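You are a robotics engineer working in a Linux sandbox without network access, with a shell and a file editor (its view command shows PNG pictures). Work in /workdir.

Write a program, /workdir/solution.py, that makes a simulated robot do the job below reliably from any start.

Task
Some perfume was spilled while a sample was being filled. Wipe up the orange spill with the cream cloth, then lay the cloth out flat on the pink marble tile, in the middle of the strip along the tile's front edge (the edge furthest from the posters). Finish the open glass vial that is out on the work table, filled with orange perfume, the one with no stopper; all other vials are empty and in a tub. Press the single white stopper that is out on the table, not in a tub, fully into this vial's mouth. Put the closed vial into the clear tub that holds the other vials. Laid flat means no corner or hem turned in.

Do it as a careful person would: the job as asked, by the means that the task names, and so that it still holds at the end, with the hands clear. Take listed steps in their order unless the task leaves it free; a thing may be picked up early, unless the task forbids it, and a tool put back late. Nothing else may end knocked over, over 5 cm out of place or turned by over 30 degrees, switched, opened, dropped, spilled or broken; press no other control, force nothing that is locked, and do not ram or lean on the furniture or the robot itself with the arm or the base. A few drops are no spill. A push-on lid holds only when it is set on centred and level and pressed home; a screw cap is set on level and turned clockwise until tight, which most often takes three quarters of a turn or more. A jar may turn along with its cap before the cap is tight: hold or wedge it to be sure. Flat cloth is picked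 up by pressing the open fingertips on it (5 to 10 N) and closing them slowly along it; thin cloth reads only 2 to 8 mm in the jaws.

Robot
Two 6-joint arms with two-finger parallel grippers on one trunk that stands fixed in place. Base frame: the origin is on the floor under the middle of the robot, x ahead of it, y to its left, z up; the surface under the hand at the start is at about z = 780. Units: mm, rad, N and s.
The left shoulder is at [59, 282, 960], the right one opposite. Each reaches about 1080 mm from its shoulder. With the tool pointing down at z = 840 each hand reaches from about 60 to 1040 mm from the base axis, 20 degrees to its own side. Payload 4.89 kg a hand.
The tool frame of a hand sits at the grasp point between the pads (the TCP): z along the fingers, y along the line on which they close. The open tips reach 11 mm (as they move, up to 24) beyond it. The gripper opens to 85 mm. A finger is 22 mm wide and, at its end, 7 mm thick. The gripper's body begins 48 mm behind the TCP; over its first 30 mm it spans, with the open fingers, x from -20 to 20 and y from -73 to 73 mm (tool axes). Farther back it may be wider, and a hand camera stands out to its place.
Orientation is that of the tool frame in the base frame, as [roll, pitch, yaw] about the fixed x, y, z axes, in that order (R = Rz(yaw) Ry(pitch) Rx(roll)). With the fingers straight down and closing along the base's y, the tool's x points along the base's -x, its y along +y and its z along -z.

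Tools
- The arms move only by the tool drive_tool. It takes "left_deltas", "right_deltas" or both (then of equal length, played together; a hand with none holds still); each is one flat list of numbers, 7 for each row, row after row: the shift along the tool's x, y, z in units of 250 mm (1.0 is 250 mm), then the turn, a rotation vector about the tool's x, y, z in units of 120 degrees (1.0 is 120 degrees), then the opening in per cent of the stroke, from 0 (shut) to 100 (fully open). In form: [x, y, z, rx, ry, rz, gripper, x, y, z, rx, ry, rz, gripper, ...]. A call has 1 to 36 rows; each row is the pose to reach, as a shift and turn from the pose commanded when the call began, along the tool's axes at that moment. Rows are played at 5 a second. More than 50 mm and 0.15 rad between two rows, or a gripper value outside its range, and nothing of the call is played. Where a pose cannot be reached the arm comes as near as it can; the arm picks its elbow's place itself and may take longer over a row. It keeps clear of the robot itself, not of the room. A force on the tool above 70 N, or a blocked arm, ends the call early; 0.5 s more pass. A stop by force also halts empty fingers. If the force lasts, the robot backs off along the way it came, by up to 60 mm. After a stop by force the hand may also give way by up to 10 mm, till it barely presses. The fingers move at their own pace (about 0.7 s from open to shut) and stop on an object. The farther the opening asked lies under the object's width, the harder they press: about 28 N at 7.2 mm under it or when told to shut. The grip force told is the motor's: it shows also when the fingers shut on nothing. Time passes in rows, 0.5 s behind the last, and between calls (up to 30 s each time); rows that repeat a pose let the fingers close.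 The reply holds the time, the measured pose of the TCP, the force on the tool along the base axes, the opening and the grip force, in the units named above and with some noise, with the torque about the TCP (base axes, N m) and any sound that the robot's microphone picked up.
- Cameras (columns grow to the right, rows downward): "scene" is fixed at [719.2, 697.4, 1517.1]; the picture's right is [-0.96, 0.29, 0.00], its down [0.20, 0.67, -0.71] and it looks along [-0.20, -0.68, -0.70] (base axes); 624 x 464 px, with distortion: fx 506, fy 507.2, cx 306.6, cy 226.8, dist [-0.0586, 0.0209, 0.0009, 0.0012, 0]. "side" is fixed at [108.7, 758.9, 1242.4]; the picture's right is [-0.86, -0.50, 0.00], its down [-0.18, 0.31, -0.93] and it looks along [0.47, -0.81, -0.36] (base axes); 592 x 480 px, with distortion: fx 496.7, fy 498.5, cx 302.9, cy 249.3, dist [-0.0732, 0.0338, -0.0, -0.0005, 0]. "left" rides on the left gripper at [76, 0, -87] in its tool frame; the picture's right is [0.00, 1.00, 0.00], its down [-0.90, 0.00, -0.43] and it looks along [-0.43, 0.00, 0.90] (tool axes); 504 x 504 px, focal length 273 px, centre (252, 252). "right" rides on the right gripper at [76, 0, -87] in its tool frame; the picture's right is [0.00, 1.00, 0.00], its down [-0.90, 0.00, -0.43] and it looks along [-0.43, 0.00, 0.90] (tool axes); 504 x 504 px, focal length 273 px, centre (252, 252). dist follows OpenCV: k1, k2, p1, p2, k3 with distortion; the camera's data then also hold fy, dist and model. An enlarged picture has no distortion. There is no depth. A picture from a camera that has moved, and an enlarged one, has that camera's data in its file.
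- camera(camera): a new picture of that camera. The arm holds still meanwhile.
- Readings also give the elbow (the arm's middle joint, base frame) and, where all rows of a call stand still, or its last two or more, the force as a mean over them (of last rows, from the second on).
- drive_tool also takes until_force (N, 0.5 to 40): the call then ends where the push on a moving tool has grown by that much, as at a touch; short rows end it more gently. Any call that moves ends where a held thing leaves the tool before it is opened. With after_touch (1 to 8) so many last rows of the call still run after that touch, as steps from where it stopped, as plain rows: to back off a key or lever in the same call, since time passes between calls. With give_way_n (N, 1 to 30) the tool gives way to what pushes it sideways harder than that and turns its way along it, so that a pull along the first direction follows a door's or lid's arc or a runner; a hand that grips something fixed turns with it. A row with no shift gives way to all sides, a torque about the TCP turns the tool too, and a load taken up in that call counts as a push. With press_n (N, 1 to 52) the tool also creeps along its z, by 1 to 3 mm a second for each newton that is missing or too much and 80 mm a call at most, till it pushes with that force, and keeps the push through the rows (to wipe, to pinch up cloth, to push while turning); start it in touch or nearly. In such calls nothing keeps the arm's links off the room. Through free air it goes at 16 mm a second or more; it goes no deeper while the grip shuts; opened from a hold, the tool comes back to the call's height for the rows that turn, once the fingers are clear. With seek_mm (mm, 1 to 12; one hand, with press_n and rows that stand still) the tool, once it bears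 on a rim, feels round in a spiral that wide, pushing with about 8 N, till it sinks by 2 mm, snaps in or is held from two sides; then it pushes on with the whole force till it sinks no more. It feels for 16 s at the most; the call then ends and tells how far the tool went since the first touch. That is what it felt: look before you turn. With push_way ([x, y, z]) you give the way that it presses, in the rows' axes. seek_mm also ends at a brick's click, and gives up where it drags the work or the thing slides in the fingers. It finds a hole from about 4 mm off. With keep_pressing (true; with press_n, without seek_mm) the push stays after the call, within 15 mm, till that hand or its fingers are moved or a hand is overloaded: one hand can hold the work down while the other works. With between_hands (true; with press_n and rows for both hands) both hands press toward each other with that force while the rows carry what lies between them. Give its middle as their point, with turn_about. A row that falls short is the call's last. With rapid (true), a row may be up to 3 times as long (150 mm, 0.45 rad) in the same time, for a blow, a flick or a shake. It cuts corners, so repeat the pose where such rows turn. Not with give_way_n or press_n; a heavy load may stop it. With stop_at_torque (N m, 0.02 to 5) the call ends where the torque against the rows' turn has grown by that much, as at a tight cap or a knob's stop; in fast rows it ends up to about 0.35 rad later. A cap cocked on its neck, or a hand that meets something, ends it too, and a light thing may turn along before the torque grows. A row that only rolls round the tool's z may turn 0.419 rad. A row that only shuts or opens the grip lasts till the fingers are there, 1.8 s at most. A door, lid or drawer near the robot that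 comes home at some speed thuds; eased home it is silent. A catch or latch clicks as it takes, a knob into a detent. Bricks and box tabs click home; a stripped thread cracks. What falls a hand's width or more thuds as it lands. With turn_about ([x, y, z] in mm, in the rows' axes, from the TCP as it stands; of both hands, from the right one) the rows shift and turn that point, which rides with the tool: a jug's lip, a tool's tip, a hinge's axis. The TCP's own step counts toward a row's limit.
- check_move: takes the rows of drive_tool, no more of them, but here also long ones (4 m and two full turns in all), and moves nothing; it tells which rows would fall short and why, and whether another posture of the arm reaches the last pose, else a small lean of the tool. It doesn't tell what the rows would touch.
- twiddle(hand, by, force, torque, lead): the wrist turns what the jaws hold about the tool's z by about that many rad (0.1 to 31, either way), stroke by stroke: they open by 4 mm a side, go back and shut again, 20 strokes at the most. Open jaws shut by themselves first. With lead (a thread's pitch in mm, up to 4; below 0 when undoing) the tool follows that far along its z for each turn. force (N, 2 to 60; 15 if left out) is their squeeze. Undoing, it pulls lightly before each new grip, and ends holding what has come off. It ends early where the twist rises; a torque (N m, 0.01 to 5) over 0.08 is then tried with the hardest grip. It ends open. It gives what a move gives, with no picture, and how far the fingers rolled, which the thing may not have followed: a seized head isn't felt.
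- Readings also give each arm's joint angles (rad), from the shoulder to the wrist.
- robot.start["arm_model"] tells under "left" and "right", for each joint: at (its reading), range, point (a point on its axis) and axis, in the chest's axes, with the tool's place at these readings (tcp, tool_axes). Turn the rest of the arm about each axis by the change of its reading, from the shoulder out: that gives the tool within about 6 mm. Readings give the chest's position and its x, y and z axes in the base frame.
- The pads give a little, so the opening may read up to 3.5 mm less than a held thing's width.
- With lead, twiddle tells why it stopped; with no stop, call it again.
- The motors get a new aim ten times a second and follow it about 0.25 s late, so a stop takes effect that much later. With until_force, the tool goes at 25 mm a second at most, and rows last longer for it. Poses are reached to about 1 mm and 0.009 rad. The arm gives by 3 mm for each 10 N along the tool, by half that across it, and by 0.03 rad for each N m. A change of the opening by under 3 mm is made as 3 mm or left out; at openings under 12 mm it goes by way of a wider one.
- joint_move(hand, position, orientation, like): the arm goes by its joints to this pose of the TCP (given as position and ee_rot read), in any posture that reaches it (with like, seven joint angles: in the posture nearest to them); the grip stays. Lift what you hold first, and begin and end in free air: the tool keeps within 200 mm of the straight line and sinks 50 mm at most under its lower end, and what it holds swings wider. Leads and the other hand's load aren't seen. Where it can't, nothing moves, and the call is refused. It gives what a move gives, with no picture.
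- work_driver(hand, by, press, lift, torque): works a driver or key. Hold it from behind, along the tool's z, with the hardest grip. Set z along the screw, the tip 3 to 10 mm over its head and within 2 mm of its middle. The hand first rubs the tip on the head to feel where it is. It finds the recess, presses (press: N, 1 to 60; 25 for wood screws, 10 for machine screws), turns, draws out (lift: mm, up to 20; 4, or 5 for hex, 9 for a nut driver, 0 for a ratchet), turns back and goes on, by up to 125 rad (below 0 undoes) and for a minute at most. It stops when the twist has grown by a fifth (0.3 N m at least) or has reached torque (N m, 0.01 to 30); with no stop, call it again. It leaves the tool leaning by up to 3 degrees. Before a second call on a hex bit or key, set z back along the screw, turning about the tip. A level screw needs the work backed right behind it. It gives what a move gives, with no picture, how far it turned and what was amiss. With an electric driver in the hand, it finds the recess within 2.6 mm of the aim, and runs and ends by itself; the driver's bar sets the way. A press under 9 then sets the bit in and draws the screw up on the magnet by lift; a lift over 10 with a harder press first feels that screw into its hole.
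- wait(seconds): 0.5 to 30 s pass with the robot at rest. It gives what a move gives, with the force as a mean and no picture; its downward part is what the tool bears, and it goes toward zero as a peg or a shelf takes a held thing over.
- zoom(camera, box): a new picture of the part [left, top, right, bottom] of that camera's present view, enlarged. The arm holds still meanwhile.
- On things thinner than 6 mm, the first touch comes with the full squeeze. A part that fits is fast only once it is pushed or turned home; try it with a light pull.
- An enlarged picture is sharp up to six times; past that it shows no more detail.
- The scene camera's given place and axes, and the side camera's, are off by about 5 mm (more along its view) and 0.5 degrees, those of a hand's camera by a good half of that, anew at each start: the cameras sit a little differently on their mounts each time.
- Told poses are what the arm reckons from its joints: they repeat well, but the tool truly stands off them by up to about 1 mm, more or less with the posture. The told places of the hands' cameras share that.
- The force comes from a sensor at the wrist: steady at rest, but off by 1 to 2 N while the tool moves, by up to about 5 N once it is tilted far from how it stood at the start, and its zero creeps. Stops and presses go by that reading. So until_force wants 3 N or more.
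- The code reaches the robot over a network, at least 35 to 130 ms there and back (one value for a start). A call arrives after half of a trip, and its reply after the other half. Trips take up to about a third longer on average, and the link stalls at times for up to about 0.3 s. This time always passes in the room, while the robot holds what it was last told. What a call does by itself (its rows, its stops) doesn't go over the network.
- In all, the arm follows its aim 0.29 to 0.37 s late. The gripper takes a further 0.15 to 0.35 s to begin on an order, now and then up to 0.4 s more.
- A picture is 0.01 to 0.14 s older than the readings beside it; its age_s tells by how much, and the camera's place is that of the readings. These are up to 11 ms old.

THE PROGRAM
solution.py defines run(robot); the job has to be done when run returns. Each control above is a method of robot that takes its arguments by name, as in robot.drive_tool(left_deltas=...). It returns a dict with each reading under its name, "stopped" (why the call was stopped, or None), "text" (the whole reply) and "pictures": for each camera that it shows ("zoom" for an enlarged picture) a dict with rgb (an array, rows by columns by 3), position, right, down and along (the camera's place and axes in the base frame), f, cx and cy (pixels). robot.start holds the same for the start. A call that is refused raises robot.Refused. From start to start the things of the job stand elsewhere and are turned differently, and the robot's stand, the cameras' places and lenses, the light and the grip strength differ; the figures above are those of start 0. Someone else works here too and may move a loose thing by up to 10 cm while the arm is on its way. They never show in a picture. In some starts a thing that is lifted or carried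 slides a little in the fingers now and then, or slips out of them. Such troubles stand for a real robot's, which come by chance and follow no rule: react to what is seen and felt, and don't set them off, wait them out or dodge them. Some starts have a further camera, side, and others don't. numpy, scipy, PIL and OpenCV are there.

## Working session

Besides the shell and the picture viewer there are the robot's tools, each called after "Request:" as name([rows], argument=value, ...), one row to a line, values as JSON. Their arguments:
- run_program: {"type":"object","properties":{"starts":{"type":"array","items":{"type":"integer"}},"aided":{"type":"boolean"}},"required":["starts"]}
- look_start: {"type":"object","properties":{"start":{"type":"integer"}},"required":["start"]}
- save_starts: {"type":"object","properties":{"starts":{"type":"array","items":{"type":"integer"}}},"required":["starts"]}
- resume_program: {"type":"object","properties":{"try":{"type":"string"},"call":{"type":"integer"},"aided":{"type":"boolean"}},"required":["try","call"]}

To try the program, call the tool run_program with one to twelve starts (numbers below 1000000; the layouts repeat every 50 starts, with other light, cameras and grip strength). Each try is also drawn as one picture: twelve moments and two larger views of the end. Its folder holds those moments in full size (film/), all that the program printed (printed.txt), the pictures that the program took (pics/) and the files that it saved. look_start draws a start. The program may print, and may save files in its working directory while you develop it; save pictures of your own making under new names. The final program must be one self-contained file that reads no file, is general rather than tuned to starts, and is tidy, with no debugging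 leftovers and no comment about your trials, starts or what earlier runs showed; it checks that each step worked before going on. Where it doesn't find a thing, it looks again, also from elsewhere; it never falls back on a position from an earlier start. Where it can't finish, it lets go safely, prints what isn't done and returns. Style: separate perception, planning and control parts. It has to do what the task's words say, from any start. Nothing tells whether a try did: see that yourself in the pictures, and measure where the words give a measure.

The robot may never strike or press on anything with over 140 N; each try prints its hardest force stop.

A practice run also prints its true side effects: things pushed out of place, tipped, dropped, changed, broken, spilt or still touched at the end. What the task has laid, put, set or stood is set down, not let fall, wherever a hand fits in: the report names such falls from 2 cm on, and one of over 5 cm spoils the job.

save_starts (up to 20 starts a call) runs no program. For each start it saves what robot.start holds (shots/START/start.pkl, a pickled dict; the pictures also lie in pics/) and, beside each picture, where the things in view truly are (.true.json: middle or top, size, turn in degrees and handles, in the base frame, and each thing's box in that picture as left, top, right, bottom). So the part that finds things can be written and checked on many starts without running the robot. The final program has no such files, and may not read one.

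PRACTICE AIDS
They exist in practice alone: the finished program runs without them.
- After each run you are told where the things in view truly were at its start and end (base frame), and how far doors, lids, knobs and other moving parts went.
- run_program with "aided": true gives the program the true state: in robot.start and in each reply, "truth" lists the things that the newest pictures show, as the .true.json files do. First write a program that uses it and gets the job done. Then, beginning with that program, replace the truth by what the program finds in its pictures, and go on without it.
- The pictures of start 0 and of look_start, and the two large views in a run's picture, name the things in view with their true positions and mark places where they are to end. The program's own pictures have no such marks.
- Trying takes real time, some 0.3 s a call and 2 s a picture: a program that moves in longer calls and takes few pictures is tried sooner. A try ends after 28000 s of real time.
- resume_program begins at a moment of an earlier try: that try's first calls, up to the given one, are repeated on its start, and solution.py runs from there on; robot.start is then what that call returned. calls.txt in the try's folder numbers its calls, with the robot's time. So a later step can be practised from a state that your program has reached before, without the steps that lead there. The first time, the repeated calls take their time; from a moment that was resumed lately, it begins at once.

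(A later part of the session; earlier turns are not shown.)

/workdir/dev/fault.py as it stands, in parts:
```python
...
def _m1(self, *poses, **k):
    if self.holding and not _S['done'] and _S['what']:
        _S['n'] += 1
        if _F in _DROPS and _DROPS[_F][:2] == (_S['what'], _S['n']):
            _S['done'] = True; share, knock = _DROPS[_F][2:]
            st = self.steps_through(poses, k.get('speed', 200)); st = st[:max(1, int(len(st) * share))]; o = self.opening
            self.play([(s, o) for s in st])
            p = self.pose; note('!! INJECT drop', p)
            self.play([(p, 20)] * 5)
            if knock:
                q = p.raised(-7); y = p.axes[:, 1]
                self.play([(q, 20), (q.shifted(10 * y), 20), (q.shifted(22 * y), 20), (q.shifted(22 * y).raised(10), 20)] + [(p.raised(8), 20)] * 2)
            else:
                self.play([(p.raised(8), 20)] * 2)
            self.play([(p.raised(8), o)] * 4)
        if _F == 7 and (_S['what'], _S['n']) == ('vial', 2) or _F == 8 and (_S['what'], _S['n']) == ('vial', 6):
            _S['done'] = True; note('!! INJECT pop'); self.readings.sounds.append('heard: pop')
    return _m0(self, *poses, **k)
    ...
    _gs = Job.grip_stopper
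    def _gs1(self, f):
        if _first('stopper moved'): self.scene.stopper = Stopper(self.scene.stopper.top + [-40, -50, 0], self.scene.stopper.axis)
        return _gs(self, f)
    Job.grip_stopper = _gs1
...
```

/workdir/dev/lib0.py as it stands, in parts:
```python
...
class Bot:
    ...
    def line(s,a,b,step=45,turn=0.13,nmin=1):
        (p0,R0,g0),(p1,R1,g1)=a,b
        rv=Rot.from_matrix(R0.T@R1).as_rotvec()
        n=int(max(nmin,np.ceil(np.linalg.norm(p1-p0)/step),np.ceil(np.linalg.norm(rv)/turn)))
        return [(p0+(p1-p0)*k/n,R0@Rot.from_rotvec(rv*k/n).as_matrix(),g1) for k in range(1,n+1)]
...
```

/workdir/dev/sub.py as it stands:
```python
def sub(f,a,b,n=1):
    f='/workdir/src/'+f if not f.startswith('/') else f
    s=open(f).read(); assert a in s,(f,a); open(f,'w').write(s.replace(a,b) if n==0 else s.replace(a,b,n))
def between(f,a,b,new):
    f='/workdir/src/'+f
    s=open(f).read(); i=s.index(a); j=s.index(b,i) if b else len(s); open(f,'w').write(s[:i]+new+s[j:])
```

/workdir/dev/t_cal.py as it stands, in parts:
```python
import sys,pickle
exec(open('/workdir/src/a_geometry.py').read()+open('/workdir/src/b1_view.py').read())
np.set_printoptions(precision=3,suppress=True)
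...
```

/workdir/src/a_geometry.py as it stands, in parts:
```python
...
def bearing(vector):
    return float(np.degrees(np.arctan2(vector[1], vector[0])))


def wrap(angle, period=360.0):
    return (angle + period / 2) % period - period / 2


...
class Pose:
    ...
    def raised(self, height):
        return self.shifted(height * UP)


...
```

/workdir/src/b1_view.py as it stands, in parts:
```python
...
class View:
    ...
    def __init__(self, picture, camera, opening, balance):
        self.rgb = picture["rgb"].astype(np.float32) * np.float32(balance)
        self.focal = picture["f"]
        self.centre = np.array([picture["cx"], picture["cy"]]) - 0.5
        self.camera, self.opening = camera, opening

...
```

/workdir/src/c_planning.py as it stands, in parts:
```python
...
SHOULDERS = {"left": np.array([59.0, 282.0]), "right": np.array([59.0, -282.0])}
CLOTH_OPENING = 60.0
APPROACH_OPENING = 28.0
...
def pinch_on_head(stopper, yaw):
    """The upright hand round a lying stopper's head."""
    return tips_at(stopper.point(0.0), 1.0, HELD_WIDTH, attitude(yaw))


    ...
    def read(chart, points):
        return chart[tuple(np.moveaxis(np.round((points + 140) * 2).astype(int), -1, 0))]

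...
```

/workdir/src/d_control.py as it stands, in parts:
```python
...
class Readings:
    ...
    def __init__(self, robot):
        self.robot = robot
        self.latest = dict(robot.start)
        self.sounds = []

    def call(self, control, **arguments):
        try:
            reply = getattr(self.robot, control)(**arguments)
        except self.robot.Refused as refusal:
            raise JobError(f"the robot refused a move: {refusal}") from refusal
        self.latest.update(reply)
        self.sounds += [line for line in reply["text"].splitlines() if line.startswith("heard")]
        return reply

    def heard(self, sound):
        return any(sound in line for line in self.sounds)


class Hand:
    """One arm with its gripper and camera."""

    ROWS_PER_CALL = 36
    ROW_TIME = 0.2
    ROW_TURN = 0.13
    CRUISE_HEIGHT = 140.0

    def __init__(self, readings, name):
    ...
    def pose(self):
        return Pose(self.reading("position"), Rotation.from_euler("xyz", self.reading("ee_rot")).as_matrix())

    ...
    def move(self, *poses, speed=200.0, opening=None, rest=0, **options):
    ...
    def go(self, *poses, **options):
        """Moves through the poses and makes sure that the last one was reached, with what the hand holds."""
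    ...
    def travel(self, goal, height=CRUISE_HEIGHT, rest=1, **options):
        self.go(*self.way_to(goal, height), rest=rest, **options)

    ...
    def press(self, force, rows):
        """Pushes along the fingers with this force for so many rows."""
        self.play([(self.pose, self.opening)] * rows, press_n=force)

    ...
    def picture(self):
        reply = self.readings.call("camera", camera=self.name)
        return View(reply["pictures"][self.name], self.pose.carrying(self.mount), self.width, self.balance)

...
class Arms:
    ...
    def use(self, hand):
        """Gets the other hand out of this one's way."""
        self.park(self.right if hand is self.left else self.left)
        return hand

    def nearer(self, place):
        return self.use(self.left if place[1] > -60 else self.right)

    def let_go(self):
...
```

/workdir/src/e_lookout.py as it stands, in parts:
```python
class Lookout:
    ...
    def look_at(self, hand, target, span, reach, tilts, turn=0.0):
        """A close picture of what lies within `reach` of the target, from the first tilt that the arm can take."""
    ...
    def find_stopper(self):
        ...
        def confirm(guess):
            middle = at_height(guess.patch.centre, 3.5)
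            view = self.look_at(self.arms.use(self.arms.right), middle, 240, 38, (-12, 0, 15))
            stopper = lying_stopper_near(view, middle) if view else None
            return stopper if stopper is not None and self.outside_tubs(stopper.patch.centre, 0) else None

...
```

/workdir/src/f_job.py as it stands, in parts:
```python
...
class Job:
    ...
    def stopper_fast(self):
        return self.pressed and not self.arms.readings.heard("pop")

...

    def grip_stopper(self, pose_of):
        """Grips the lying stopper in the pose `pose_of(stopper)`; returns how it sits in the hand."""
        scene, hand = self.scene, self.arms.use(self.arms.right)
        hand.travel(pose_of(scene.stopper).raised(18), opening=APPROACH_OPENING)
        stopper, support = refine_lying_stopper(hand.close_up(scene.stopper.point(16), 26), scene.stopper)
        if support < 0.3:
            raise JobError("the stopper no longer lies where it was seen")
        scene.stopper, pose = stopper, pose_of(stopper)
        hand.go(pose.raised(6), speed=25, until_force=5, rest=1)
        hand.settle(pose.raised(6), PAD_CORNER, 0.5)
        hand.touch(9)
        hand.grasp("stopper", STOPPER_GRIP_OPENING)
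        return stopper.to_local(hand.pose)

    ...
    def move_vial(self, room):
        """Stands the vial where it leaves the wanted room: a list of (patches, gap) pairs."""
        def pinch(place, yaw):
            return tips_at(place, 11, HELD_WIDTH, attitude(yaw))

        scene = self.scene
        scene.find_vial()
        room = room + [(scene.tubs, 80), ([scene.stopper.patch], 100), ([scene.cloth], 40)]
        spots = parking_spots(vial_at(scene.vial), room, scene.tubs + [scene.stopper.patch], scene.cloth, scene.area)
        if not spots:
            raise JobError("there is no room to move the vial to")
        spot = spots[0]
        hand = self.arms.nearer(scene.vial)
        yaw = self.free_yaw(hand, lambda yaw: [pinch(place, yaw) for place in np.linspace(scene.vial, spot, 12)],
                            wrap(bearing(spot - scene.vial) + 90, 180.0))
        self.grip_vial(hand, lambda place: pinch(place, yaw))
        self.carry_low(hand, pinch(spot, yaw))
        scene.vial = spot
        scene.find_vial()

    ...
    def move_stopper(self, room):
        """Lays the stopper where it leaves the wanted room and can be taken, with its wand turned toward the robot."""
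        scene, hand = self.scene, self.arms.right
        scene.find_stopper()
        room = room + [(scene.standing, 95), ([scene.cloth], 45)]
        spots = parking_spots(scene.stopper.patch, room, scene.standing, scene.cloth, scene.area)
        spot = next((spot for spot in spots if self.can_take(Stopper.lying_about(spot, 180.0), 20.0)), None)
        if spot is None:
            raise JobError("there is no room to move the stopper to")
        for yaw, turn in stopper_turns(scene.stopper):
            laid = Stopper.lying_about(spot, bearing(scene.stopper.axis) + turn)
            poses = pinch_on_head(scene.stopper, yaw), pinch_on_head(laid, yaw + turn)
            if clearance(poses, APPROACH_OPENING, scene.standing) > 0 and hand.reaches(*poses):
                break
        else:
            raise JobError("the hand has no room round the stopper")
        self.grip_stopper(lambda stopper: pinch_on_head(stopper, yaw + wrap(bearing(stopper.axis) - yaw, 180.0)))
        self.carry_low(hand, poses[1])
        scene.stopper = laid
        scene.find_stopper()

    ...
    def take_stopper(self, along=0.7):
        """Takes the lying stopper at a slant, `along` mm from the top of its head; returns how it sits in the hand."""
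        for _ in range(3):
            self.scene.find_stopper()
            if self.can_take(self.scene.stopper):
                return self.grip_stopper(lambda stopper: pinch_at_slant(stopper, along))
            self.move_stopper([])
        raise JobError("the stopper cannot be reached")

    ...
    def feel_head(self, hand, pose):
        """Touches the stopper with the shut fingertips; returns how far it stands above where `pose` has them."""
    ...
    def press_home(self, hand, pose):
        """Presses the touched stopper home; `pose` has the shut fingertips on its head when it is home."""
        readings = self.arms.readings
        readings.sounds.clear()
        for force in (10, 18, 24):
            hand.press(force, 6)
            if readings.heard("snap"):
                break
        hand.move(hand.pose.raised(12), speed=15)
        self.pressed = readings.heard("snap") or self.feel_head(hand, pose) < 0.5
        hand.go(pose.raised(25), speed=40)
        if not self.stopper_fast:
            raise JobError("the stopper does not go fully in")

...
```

View /workdir/view/m.jpg

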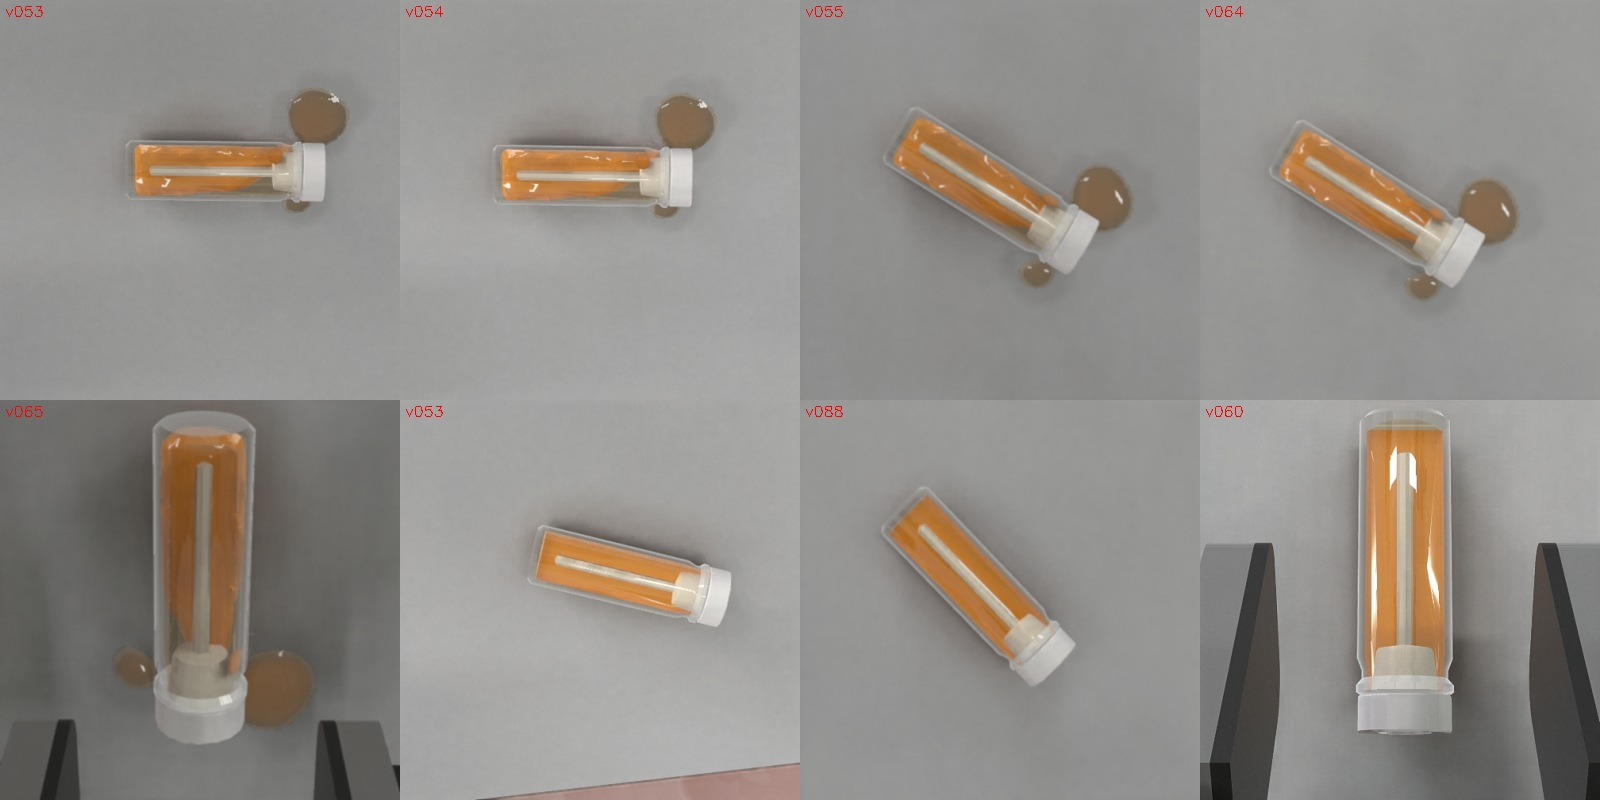

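```bash
cd /workdir && cat > /tmp/ed5.py <<'EOF'
exec(open('/workdir/dev/sub.py').read())
sub('b1_view.py','''        self.rgb = picture["rgb"].astype(np.float32) * np.float32(balance)
''','''        self.rgb = np.float32(np.minimum(picture["rgb"] * balance, 255 * balance.min()))
''')
sub('d_control.py','self.sounds = []','self.sounds = ""')
sub('d_control.py','''self.sounds += [line for line in reply["text"].splitlines() if line.startswith("heard")]''','''self.sounds += "".join(line for line in reply["text"].splitlines() if line.startswith("heard"))''')
between('d_control.py','    def heard(self','class Hand','''    def heard(self, sound, undone_by):
        """Whether this sound was heard, and the other one not since."""
        return self.sounds.rfind(sound) > self.sounds.rfind(undone_by)


''')
sub('d_control.py','''    def nearer(self, place):
        return self.use(self.left if place[1] > -60 else self.right)
''','''    def nearer(self, place, border=-60.0):
        """The hand on whose side of the border a place lies, with the other one out of its way."""
        return self.use(self.left if place[1] > border else self.right)
''')
sub('f_job.py','not self.arms.readings.heard("pop")','not self.arms.readings.heard("pop", undone_by="snap")')
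between('f_job.py','        readings = self.arms.readings\n        readings.sounds.clear()','        hand.go(pose.raised(25), speed=40)','''        readings = self.arms.readings
        readings.sounds = ""
        for force in (10, 18, 24):
            hand.press(force, 6)
            if readings.heard("snap", undone_by="pop"):
                break
        hand.move(hand.pose.raised(12), speed=15)
        self.pressed = readings.heard("snap", undone_by="pop") or self.feel_head(hand, pose) < 0.5
''')
sub('c_planning.py','CLOTH_OPENING = 60.0','STOPPER_BORDER = 100.0\nCLOTH_OPENING = 60.0')
sub('e_lookout.py','self.look_at(self.arms.use(self.arms.right), middle, 240, 38, (-12, 0, 15))','self.look_at(self.arms.nearer(middle, STOPPER_BORDER), middle, 240, 38, (-12, 0, 15, 28))')
sub('f_job.py','''    def grip_stopper(self, pose_of):''','''    def grip_stopper(self, hand, pose_of):''')
sub('f_job.py','''        scene, hand = self.scene, self.arms.use(self.arms.right)
        hand.travel(pose_of(scene.stopper).raised(18), opening=APPROACH_OPENING)''','''        scene = self.scene
        self.arms.use(hand).travel(pose_of(scene.stopper).raised(18), opening=APPROACH_OPENING)''')
sub('f_job.py','''        scene, hand = self.scene, self.arms.right
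        scene.find_stopper()
        room =''','''        scene = self.scene
        scene.find_stopper()
        hand = self.arms.nearer(scene.stopper.top, STOPPER_BORDER)
        room =''')
sub('f_job.py','''        self.grip_stopper(lambda stopper: pinch_on_head(stopper, yaw + wrap(bearing(stopper.axis) - yaw, 180.0)))''','''        self.grip_stopper(hand, lambda stopper: pinch_on_head(stopper, yaw + wrap(bearing(stopper.axis) - yaw, 180.0)))''')
sub('f_job.py','self.grip_stopper(lambda stopper: pinch_at_slant','self.grip_stopper(self.arms.right, lambda stopper: pinch_at_slant')
sub('/workdir/dev/fault.py',"self.readings.sounds.append('heard: pop')","self.readings.sounds += 'heard: pop'")
sub('/workdir/dev/fault.py',"def _gs1(self, f):","def _gs1(self, h, f):")
sub('/workdir/dev/fault.py',"return _gs(self, f)","return _gs(self, h, f)")
EOF
python3 /tmp/ed5.py; bash dev/make.sh dev/fault.py dev/log.py;  awk 'length>120{print FILENAME": "FNR}' src/*.py
fs=""; for d in runs/021_*; do fs="$fs $(ls $d/v*.pkl | tail -2 | head -1)"; done; python3 dev/pk.py 4 400 $fs
```

```text
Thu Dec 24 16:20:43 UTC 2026
```

View /workdir/view/m.jpg

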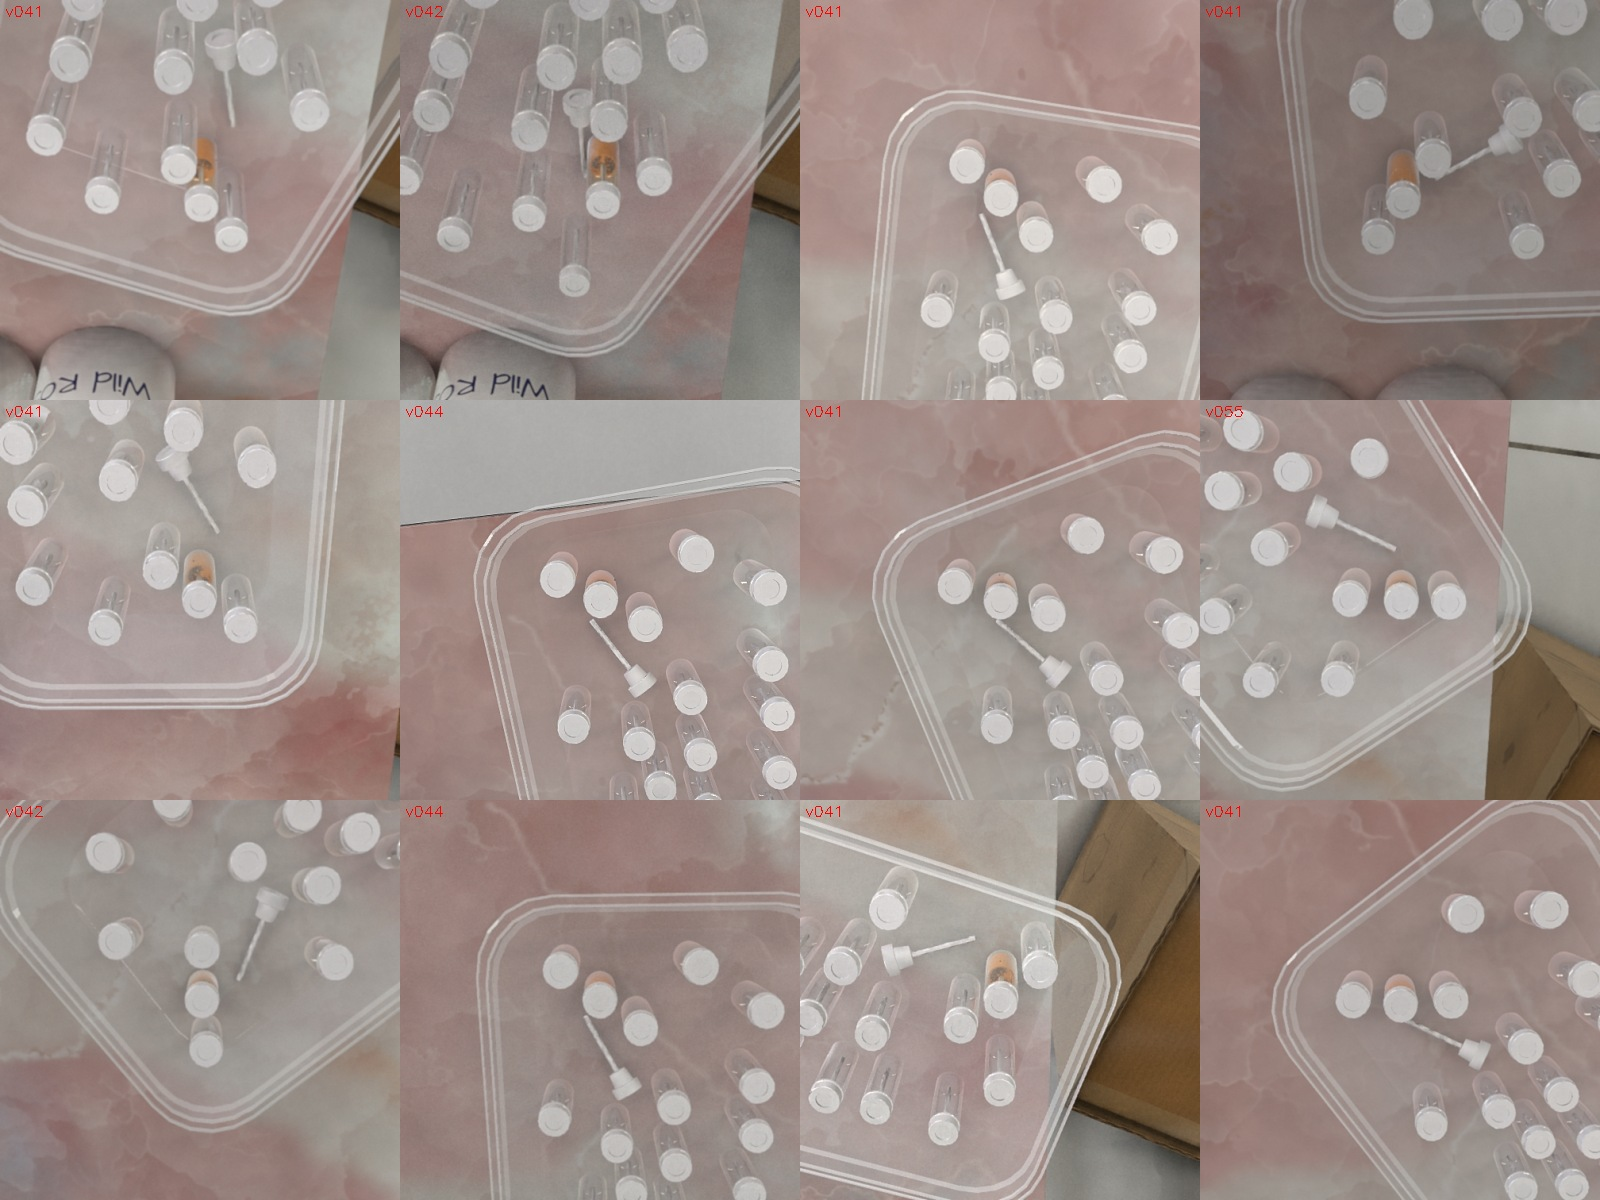

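View /workdir/runs/021_start33/film.png

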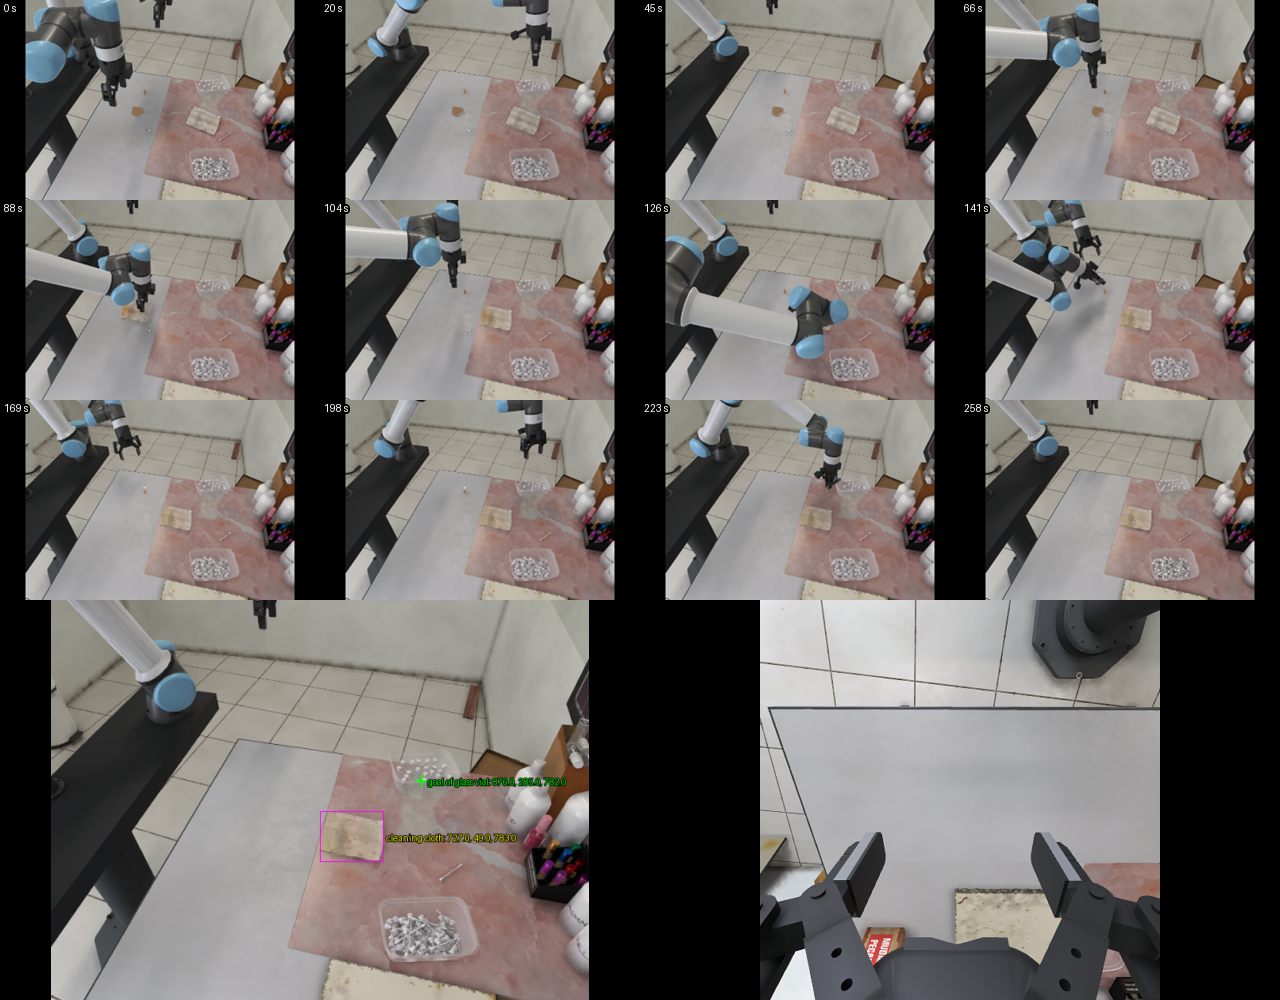

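Request:
run_program(starts=[150,166,137,571,1000,1001,1006,1039,2038,3009,5003,6016])

```text
start 150: the program ran to its end; ended at 413 s after 291 calls; force stops 0; side effects: none; picture: runs/024_start150/film.png
truly, at the start (base frame, mm): cleaning cloth middle [754.0, 65.0, 784.0], its own corners [[701.0, 141.0, 785.0], [673.0, 24.0, 783.0], [806.0, -10.0, 784.0], [833.0, 104.0, 786.0]], 98% lying open; pink tile front edge top [630.0, 50.0, 780.0], turned -90.0 degrees; glass vial middle [573.0, 324.0, 798.0], turned 55.0 degrees; vial tub top [793.0, 249.0, 782.0], turned 62.0 degrees; vial stopper middle [753.0, 305.0, 804.0], turned 69.0 degrees; vial stopper middle [733.0, 269.0, 804.0], turned 106.0 degrees; vial stopper middle [759.0, 277.0, 804.0], turned 143.0 degrees; vial stopper middle [776.0, 286.0, 804.0], turned -180.0 degrees; glass vial middle [753.0, 305.0, 800.0], turned 69.0 degrees; vial stopper middle [761.0, 258.0, 804.0], turned -106.0 degrees; vial stopper middle [779.0, 267.0, 804.0], turned -69.0 degrees; glass vial middle [733.0, 269.0, 800.0], turned 106.0 degrees; vial stopper middle [739.0, 238.0, 804.0], turned -143.0 degrees; glass vial middle [759.0, 277.0, 800.0], turned 143.0 degrees; vial stopper middle [744.0, -166.0, 789.0], turned -145.0 degrees; glass vial middle [776.0, 286.0, 800.0], turned -180.0 degrees
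truly, at the end (base frame, mm): cleaning cloth middle [630.0, 50.0, 783.0], its own corners [[559.0, 113.0, 785.0], [561.0, -9.0, 783.0], [698.0, -11.0, 784.0], [696.0, 109.0, 787.0]], 100% lying open; pink tile front edge top [630.0, 50.0, 780.0], turned -90.0 degrees; glass vial middle [623.0, 325.0, 786.0], turned 0.0 degrees; vial tub top [793.0, 249.0, 782.0], turned 62.0 degrees; vial stopper middle [623.0, 330.0, 786.0], turned 180.0 degrees
Not done: put the vial into the tub (the stopper no longer lies where it was seen).

start 166: the program ran to its end; ended at 677 s after 468 calls; force stops 0; side effects: none; picture: runs/024_start166/film.png
truly, at the start (base frame, mm): cleaning cloth middle [804.0, 15.0, 784.0], its own corners [[751.0, 91.0, 785.0], [723.0, -26.0, 783.0], [856.0, -60.0, 784.0], [883.0, 54.0, 786.0]], 98% lying open; pink tile front edge top [680.0, 0.0, 780.0], turned -90.0 degrees; glass vial middle [723.0, 256.0, 798.0], turned 13.0 degrees; vial tub top [878.0, 220.0, 782.0], turned 179.0 degrees; vial stopper middle [560.0, -99.0, 783.0], turned 54.0 degrees; vial stopper middle [840.0, 230.0, 804.0], turned -164.0 degrees; vial stopper middle [845.0, 283.0, 804.0], turned 58.0 degrees; glass vial middle [840.0, 230.0, 800.0], turned -164.0 degrees; glass vial middle [845.0, 283.0, 800.0], turned 58.0 degrees; vial stopper middle [852.0, 188.0, 804.0], turned -63.0 degrees; vial stopper middle [862.0, 218.0, 804.0], turned 159.0 degrees; vial stopper middle [846.0, 159.0, 804.0], turned -174.0 degrees; vial stopper middle [872.0, 262.0, 804.0], turned -16.0 degrees; vial stopper middle [868.0, 199.0, 804.0], turned 48.0 degrees; glass vial middle [852.0, 188.0, 800.0], turned -63.0 degrees; glass vial middle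 [862.0, 218.0, 800.0], turned 159.0 degrees
truly, at the end (base frame, mm): cleaning cloth middle [677.0, 1.0, 782.0], its own corners [[605.0, 62.0, 785.0], [610.0, -60.0, 783.0], [747.0, -59.0, 784.0], [743.0, 61.0, 787.0]], 100% lying open; pink tile front edge top [680.0, 0.0, 780.0], turned -90.0 degrees; glass vial middle [573.0, 103.0, 786.0], turned -91.0 degrees; vial tub top [878.0, 220.0, 782.0], turned 179.0 degrees
Not done: put the vial into the tub (the vial no longer stands where it was seen).

start 137: the program ran to its end; ended at 995 s after 750 calls; force stops 0; side effects: none; picture: runs/024_start137/film.png
truly, at the start (base frame, mm): cleaning cloth middle [854.0, 15.0, 784.0], its own corners [[801.0, 91.0, 785.0], [773.0, -26.0, 783.0], [906.0, -60.0, 784.0], [933.0, 54.0, 786.0]], 98% lying open; pink tile front edge top [730.0, 0.0, 780.0], turned -90.0 degrees; glass vial middle [404.0, 136.0, 798.0], turned 91.0 degrees; vial tub top [977.0, 223.0, 782.0], turned 162.0 degrees; vial stopper middle [610.0, -99.0, 783.0], turned 54.0 degrees; vial stopper middle [844.0, -221.0, 794.0], turned -130.0 degrees; vial stopper middle [845.0, -214.0, 785.0], turned -127.0 degrees; vial stopper middle [844.0, -216.0, 789.0], turned -145.0 degrees; vial stopper middle [845.0, -225.0, 788.0], turned -4.0 degrees; vial stopper middle [856.0, -256.0, 788.0], turned -111.0 degrees; vial stopper middle [850.0, -212.0, 788.0], turned -173.0 degrees; vial stopper middle [855.0, -231.0, 787.0], turned -123.0 degrees; vial stopper middle [853.0, -250.0, 785.0], turned -36.0 degrees; vial stopper middle [868.0, -262.0, 789.0], turned -92.0 degrees; vial stopper middle [865.0, -239.0, 798.0], turned -152.0 degrees; vial stopper middle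 [863.0, -212.0, 788.0], turned -118.0 degrees
truly, at the end (base frame, mm): cleaning cloth middle [728.0, -1.0, 782.0], its own corners [[656.0, 61.0, 784.0], [661.0, -61.0, 782.0], [798.0, -61.0, 784.0], [793.0, 59.0, 787.0]], 100% lying open; pink tile front edge top [730.0, 0.0, 780.0], turned -90.0 degrees; glass vial middle [404.0, 136.0, 798.0], turned 91.0 degrees; vial tub top [977.0, 223.0, 782.0], turned 162.0 degrees
Not done: close the vial (the loose stopper was not found).
Not done: put the vial into the tub (the vial is not closed).

start 571: the program ran to its end; ended at 274 s after 184 calls; force stops 0; side effects: none; picture: runs/024_start571/film.png
truly, at the start (base frame, mm): cleaning cloth middle [854.0, 65.0, 784.0], its own corners [[801.0, 141.0, 785.0], [773.0, 24.0, 783.0], [906.0, -10.0, 784.0], [933.0, 104.0, 786.0]], 98% lying open; pink tile front edge top [730.0, 50.0, 780.0], turned -90.0 degrees; glass vial middle [623.0, 324.0, 798.0], turned -27.0 degrees; vial tub top [938.0, 288.0, 782.0], turned 68.0 degrees; vial stopper middle [610.0, -49.0, 783.0], turned 54.0 degrees; vial stopper middle [844.0, -171.0, 794.0], turned -130.0 degrees; vial stopper middle [845.0, -164.0, 785.0], turned -127.0 degrees; vial stopper middle [844.0, -166.0, 789.0], turned -145.0 degrees; vial stopper middle [845.0, -175.0, 788.0], turned -4.0 degrees; vial stopper middle [850.0, -162.0, 788.0], turned -173.0 degrees; vial stopper middle [856.0, -206.0, 788.0], turned -111.0 degrees; vial stopper middle [865.0, -189.0, 798.0], turned -152.0 degrees; vial stopper middle [855.0, -181.0, 787.0], turned -123.0 degrees; vial stopper middle [863.0, -162.0, 788.0], turned -118.0 degrees; vial stopper middle [855.0, -154.0,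 794.0], turned -103.0 degrees; vial stopper middle [852.0, -170.0, 791.0], turned -58.0 degrees
truly, at the end (base frame, mm): cleaning cloth middle [727.0, 52.0, 782.0], its own corners [[656.0, 114.0, 785.0], [659.0, -9.0, 783.0], [797.0, -9.0, 784.0], [793.0, 112.0, 787.0]], 100% lying open; pink tile front edge top [730.0, 50.0, 780.0], turned -90.0 degrees; glass vial middle [994.0, 288.0, 800.0], turned 3.0 degrees; vial tub top [938.0, 288.0, 782.0], turned 68.0 degrees

start 1000: the program ran to its end; ended at 250 s after 162 calls; force stops 0; side effects: none; picture: runs/024_start1000/film.png
truly, at the start (base frame, mm): cleaning cloth middle [754.0, 65.0, 784.0], its own corners [[701.0, 141.0, 785.0], [673.0, 24.0, 783.0], [806.0, -10.0, 784.0], [833.0, 104.0, 786.0]], 98% lying open; pink tile front edge top [630.0, 50.0, 780.0], turned -90.0 degrees; glass vial middle [573.0, 324.0, 798.0], turned 55.0 degrees; vial tub top [793.0, 249.0, 782.0], turned 62.0 degrees; vial stopper middle [510.0, -49.0, 783.0], turned 54.0 degrees; vial stopper middle [744.0, -171.0, 794.0], turned -130.0 degrees; vial stopper middle [745.0, -164.0, 785.0], turned -127.0 degrees; vial stopper middle [744.0, -166.0, 789.0], turned -145.0 degrees; vial stopper middle [745.0, -175.0, 788.0], turned -4.0 degrees; vial stopper middle [750.0, -162.0, 788.0], turned -173.0 degrees; vial stopper middle [765.0, -189.0, 798.0], turned -152.0 degrees; vial stopper middle [756.0, -206.0, 788.0], turned -111.0 degrees; vial stopper middle [763.0, -162.0, 788.0], turned -118.0 degrees; vial stopper middle [755.0, -154.0, 794.0], turned -103.0 degrees; vial stopper middle [755.0, -181.0, 787.0], turned -123.0 degrees; vial stopper middle [752.0, -170.0, 791.0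], turned -58.0 degrees
truly, at the end (base frame, mm): cleaning cloth middle [628.0, 49.0, 782.0], its own corners [[558.0, 112.0, 785.0], [560.0, -10.0, 783.0], [697.0, -12.0, 784.0], [695.0, 109.0, 787.0]], 100% lying open; pink tile front edge top [630.0, 50.0, 780.0], turned -90.0 degrees; glass vial middle [849.0, 243.0, 800.0], turned 75.0 degrees; vial tub top [793.0, 249.0, 782.0], turned 62.0 degrees

start 1001: the program ran to its end; ended at 324 s after 203 calls; force stops 0; side effects: none; picture: runs/024_start1001/film.png
truly, at the start (base frame, mm): cleaning cloth middle [804.0, 65.0, 784.0], its own corners [[751.0, 141.0, 785.0], [723.0, 24.0, 783.0], [856.0, -10.0, 784.0], [883.0, 104.0, 786.0]], 98% lying open; pink tile front edge top [680.0, 50.0, 780.0], turned -90.0 degrees; glass vial middle [695.0, 143.0, 798.0], turned 146.0 degrees; vial tub top [852.0, 266.0, 782.0], turned 13.0 degrees; vial stopper middle [560.0, -49.0, 783.0], turned 54.0 degrees; vial stopper middle [794.0, -171.0, 794.0], turned -130.0 degrees; vial stopper middle [794.0, -166.0, 789.0], turned -145.0 degrees; vial stopper middle [795.0, -175.0, 788.0], turned -4.0 degrees; vial stopper middle [806.0, -206.0, 788.0], turned -111.0 degrees; vial stopper middle [795.0, -164.0, 785.0], turned -127.0 degrees; vial stopper middle [818.0, -212.0, 789.0], turned -92.0 degrees; vial stopper middle [815.0, -189.0, 798.0], turned -152.0 degrees; vial stopper middle [803.0, -200.0, 785.0], turned -36.0 degrees; vial stopper middle [805.0, -181.0, 787.0], turned -123.0 degrees; vial stopper middle [815.0, -223.0, 785.0], turned -85.0 degrees; vial stopper middle [800.0, -162.0, 788.0], turned -173.0 degrees
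truly, at the end (base frame, mm): cleaning cloth middle [679.0, 49.0, 782.0], its own corners [[607.0, 112.0, 784.0], [610.0, -11.0, 783.0], [748.0, -11.0, 784.0], [745.0, 109.0, 787.0]], 100% lying open; pink tile front edge top [680.0, 50.0, 780.0], turned -90.0 degrees; glass vial middle [884.0, 219.0, 800.0], turned 131.0 degrees; vial tub top [852.0, 266.0, 782.0], turned 13.0 degrees

start 1006: the program ran to its end; ended at 308 s after 193 calls; force stops 0; side effects: none; picture: runs/024_start1006/film.png
truly, at the start (base frame, mm): cleaning cloth middle [804.0, 15.0, 784.0], its own corners [[751.0, 91.0, 785.0], [723.0, -26.0, 783.0], [856.0, -60.0, 784.0], [883.0, 54.0, 786.0]], 98% lying open; pink tile front edge top [680.0, 0.0, 780.0], turned -90.0 degrees; glass vial middle [570.0, 41.0, 798.0], turned 105.0 degrees; vial tub top [921.0, 206.0, 782.0], turned -8.0 degrees; vial stopper middle [806.0, -256.0, 788.0], turned -111.0 degrees; vial stopper middle [815.0, -273.0, 785.0], turned -85.0 degrees; vial stopper middle [818.0, -262.0, 789.0], turned -92.0 degrees; vial stopper middle [794.0, -216.0, 789.0], turned -145.0 degrees; vial stopper middle [803.0, -250.0, 785.0], turned -36.0 degrees; vial stopper middle [794.0, -221.0, 794.0], turned -130.0 degrees; vial stopper middle [795.0, -225.0, 788.0], turned -4.0 degrees; vial stopper middle [805.0, -231.0, 787.0], turned -123.0 degrees; vial stopper middle [815.0, -239.0, 798.0], turned -152.0 degrees; vial stopper middle [822.0, -243.0, 797.0], turned -16.0 degrees; vial stopper middle [795.0, -214.0, 785.0], turned -127.0 degrees; cotton bud middle [825.0, -229.0, 802.0], turned -138.0 degrees
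truly, at the end (base frame, mm): cleaning cloth middle [677.0, 0.0, 782.0], its own corners [[605.0, 62.0, 784.0], [609.0, -60.0, 783.0], [746.0, -61.0, 784.0], [743.0, 60.0, 787.0]], 100% lying open; pink tile front edge top [680.0, 0.0, 780.0], turned -90.0 degrees; glass vial middle [934.0, 151.0, 800.0], turned 78.0 degrees; vial tub top [921.0, 206.0, 782.0], turned -8.0 degrees

start 1039: the program ran to its end; ended at 309 s after 187 calls; force stops 0; side effects: none; picture: runs/024_start1039/film.png
truly, at the start (base frame, mm): cleaning cloth middle [754.0, 15.0, 784.0], its own corners [[701.0, 91.0, 785.0], [673.0, -26.0, 783.0], [806.0, -60.0, 784.0], [833.0, 54.0, 786.0]], 98% lying open; pink tile front edge top [630.0, 0.0, 780.0], turned -90.0 degrees; glass vial middle [661.0, -4.0, 798.0], turned 109.0 degrees; vial tub top [882.0, 204.0, 782.0], turned 174.0 degrees; vial stopper middle [744.0, -221.0, 794.0], turned -130.0 degrees; vial stopper middle [510.0, -99.0, 783.0], turned 54.0 degrees; vial stopper middle [744.0, -216.0, 789.0], turned -145.0 degrees; vial stopper middle [745.0, -214.0, 785.0], turned -127.0 degrees; vial stopper middle [765.0, -239.0, 798.0], turned -152.0 degrees; vial stopper middle [750.0, -212.0, 788.0], turned -173.0 degrees; vial stopper middle [745.0, -225.0, 788.0], turned -4.0 degrees; vial stopper middle [755.0, -204.0, 794.0], turned -103.0 degrees; vial stopper middle [763.0, -212.0, 788.0], turned -118.0 degrees; vial stopper middle [752.0, -220.0, 791.0], turned -58.0 degrees; cotton bud middle [775.0, -229.0, 802.0], turned -138.0 degrees; vial stopper middle [755.0, -231.0, 787.0], turned -123.0 degrees
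truly, at the end (base frame, mm): cleaning cloth middle [628.0, -1.0, 782.0], its own corners [[557.0, 61.0, 785.0], [560.0, -61.0, 783.0], [698.0, -61.0, 784.0], [694.0, 59.0, 787.0]], 100% lying open; pink tile front edge top [630.0, 0.0, 780.0], turned -90.0 degrees; glass vial middle [866.0, 258.0, 800.0], turned 104.0 degrees; vial tub top [882.0, 204.0, 782.0], turned 174.0 degrees

start 2038: the program ran to its end; ended at 304 s after 195 calls; force stops 0; side effects: none; picture: runs/024_start2038/film.png
truly, at the start (base frame, mm): cleaning cloth middle [804.0, -35.0, 784.0], its own corners [[751.0, 41.0, 785.0], [723.0, -76.0, 783.0], [856.0, -110.0, 784.0], [883.0, 4.0, 786.0]], 98% lying open; pink tile front edge top [680.0, -50.0, 780.0], turned -90.0 degrees; glass vial middle [628.0, 240.0, 798.0], turned -143.0 degrees; vial tub top [864.0, 161.0, 782.0], turned -166.0 degrees; vial stopper middle [560.0, -149.0, 783.0], turned 54.0 degrees; vial stopper middle [794.0, -271.0, 794.0], turned -130.0 degrees; vial stopper middle [794.0, -266.0, 789.0], turned -145.0 degrees; vial stopper middle [795.0, -264.0, 785.0], turned -127.0 degrees; vial stopper middle [815.0, -289.0, 798.0], turned -152.0 degrees; vial stopper middle [795.0, -275.0, 788.0], turned -4.0 degrees; vial stopper middle [800.0, -262.0, 788.0], turned -173.0 degrees; vial stopper middle [805.0, -254.0, 794.0], turned -103.0 degrees; vial stopper middle [813.0, -262.0, 788.0], turned -118.0 degrees; vial stopper middle [806.0, -306.0, 788.0], turned -111.0 degrees; vial stopper middle [805.0, -281.0, 787.0], turned -123.0 degrees; vial stopper middle [802.0, -270.0, 791.0], turned -58.0 degrees
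truly, at the end (base frame, mm): cleaning cloth middle [677.0, -52.0, 782.0], its own corners [[605.0, 11.0, 785.0], [610.0, -112.0, 782.0], [747.0, -112.0, 784.0], [743.0, 9.0, 787.0]], 100% lying open; pink tile front edge top [680.0, -50.0, 780.0], turned -90.0 degrees; glass vial middle [831.0, 206.0, 800.0], turned -158.0 degrees; vial tub top [864.0, 161.0, 782.0], turned -166.0 degrees

start 3009: the program ran to its end; ended at 249 s after 171 calls; force stops 0; side effects: none; picture: runs/024_start3009/film.png
truly, at the start (base frame, mm): cleaning cloth middle [804.0, -35.0, 784.0], its own corners [[751.0, 41.0, 785.0], [723.0, -76.0, 783.0], [856.0, -110.0, 784.0], [883.0, 4.0, 786.0]], 98% lying open; pink tile front edge top [680.0, -50.0, 780.0], turned -90.0 degrees; glass vial middle [733.0, -137.0, 798.0], turned 134.0 degrees; vial tub top [950.0, 138.0, 782.0], turned 5.0 degrees; vial stopper middle [560.0, -149.0, 783.0], turned 54.0 degrees; vial stopper middle [794.0, -271.0, 794.0], turned -130.0 degrees; vial stopper middle [795.0, -264.0, 785.0], turned -127.0 degrees; vial stopper middle [794.0, -266.0, 789.0], turned -145.0 degrees; vial stopper middle [795.0, -275.0, 788.0], turned -4.0 degrees; vial stopper middle [806.0, -306.0, 788.0], turned -111.0 degrees; vial stopper middle [800.0, -262.0, 788.0], turned -173.0 degrees; vial stopper middle [815.0, -289.0, 798.0], turned -152.0 degrees; vial stopper middle [818.0, -312.0, 789.0], turned -92.0 degrees
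truly, at the end (base frame, mm): cleaning cloth middle [678.0, -49.0, 782.0], its own corners [[606.0, 13.0, 785.0], [610.0, -110.0, 783.0], [747.0, -110.0, 784.0], [744.0, 11.0, 787.0]], 100% lying open; pink tile front edge top [680.0, -50.0, 780.0], turned -90.0 degrees; glass vial middle [975.0, 88.0, 800.0], turned 131.0 degrees; vial tub top [950.0, 138.0, 782.0], turned 5.0 degrees

start 5003: the program ran to its end; ended at 268 s after 170 calls; force stops 0; side effects: none; picture: runs/024_start5003/film.png
truly, at the start (base frame, mm): cleaning cloth middle [804.0, -35.0, 784.0], its own corners [[751.0, 41.0, 785.0], [723.0, -76.0, 783.0], [856.0, -110.0, 784.0], [883.0, 4.0, 786.0]], 98% lying open; pink tile front edge top [680.0, -50.0, 780.0], turned -90.0 degrees; glass vial middle [774.0, 175.0, 798.0], turned -140.0 degrees; vial tub top [911.0, 110.0, 782.0], turned -88.0 degrees; vial stopper middle [560.0, -149.0, 783.0], turned 54.0 degrees; vial stopper middle [794.0, -271.0, 794.0], turned -130.0 degrees; vial stopper middle [794.0, -266.0, 789.0], turned -145.0 degrees; vial stopper middle [795.0, -275.0, 788.0], turned -4.0 degrees; vial stopper middle [806.0, -306.0, 788.0], turned -111.0 degrees; vial stopper middle [795.0, -264.0, 785.0], turned -127.0 degrees; vial stopper middle [803.0, -300.0, 785.0], turned -36.0 degrees; vial stopper middle [818.0, -312.0, 789.0], turned -92.0 degrees; vial stopper middle [805.0, -281.0, 787.0], turned -123.0 degrees; vial stopper middle [815.0, -323.0, 785.0], turned -85.0 degrees; vial stopper middle [815.0, -289.0, 798.0], turned -152.0 degrees; vial stopper middle [800.0, -262.0, 788.0], turned -173.0 degrees
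truly, at the end (base frame, mm): cleaning cloth middle [677.0, -51.0, 783.0], its own corners [[606.0, 12.0, 785.0], [609.0, -111.0, 782.0], [745.0, -111.0, 784.0], [743.0, 8.0, 787.0]], 100% lying open; pink tile front edge top [680.0, -50.0, 780.0], turned -90.0 degrees; glass vial middle [859.0, 87.0, 800.0], turned -77.0 degrees; vial tub top [911.0, 110.0, 782.0], turned -88.0 degrees

start 6016: the program ran to its end; ended at 256 s after 169 calls; force stops 0; side effects: none; picture: runs/024_start6016/film.png
truly, at the start (base frame, mm): cleaning cloth middle [804.0, 15.0, 784.0], its own corners [[751.0, 91.0, 785.0], [723.0, -26.0, 783.0], [856.0, -60.0, 784.0], [883.0, 54.0, 786.0]], 98% lying open; pink tile front edge top [680.0, 0.0, 780.0], turned -90.0 degrees; glass vial middle [723.0, 256.0, 798.0], turned 13.0 degrees; vial tub top [878.0, 220.0, 782.0], turned 179.0 degrees; vial stopper middle [560.0, -99.0, 783.0], turned 54.0 degrees; vial stopper middle [794.0, -221.0, 794.0], turned -130.0 degrees; vial stopper middle [795.0, -214.0, 785.0], turned -127.0 degrees; vial stopper middle [794.0, -216.0, 789.0], turned -145.0 degrees; vial stopper middle [795.0, -225.0, 788.0], turned -4.0 degrees; vial stopper middle [800.0, -212.0, 788.0], turned -173.0 degrees; vial stopper middle [845.0, 283.0, 804.0], turned 58.0 degrees; vial stopper middle [806.0, -256.0, 788.0], turned -111.0 degrees; vial stopper middle [815.0, -239.0, 798.0], turned -152.0 degrees; vial stopper middle [813.0, -212.0, 788.0], turned -118.0 degrees; vial stopper middle [805.0, -231.0, 787.0], turned -123.0 degrees; vial stopper middle [805.0, -204.0, 794.0], turned -103.0 degrees
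truly, at the end (base frame, mm): cleaning cloth middle [678.0, 0.0, 782.0], its own corners [[606.0, 62.0, 785.0], [610.0, -60.0, 783.0], [747.0, -60.0, 784.0], [744.0, 60.0, 787.0]], 100% lying open; pink tile front edge top [680.0, 0.0, 780.0], turned -90.0 degrees; glass vial middle [858.0, 272.0, 800.0], turned -21.0 degrees; vial tub top [878.0, 220.0, 782.0], turned 179.0 degrees
```

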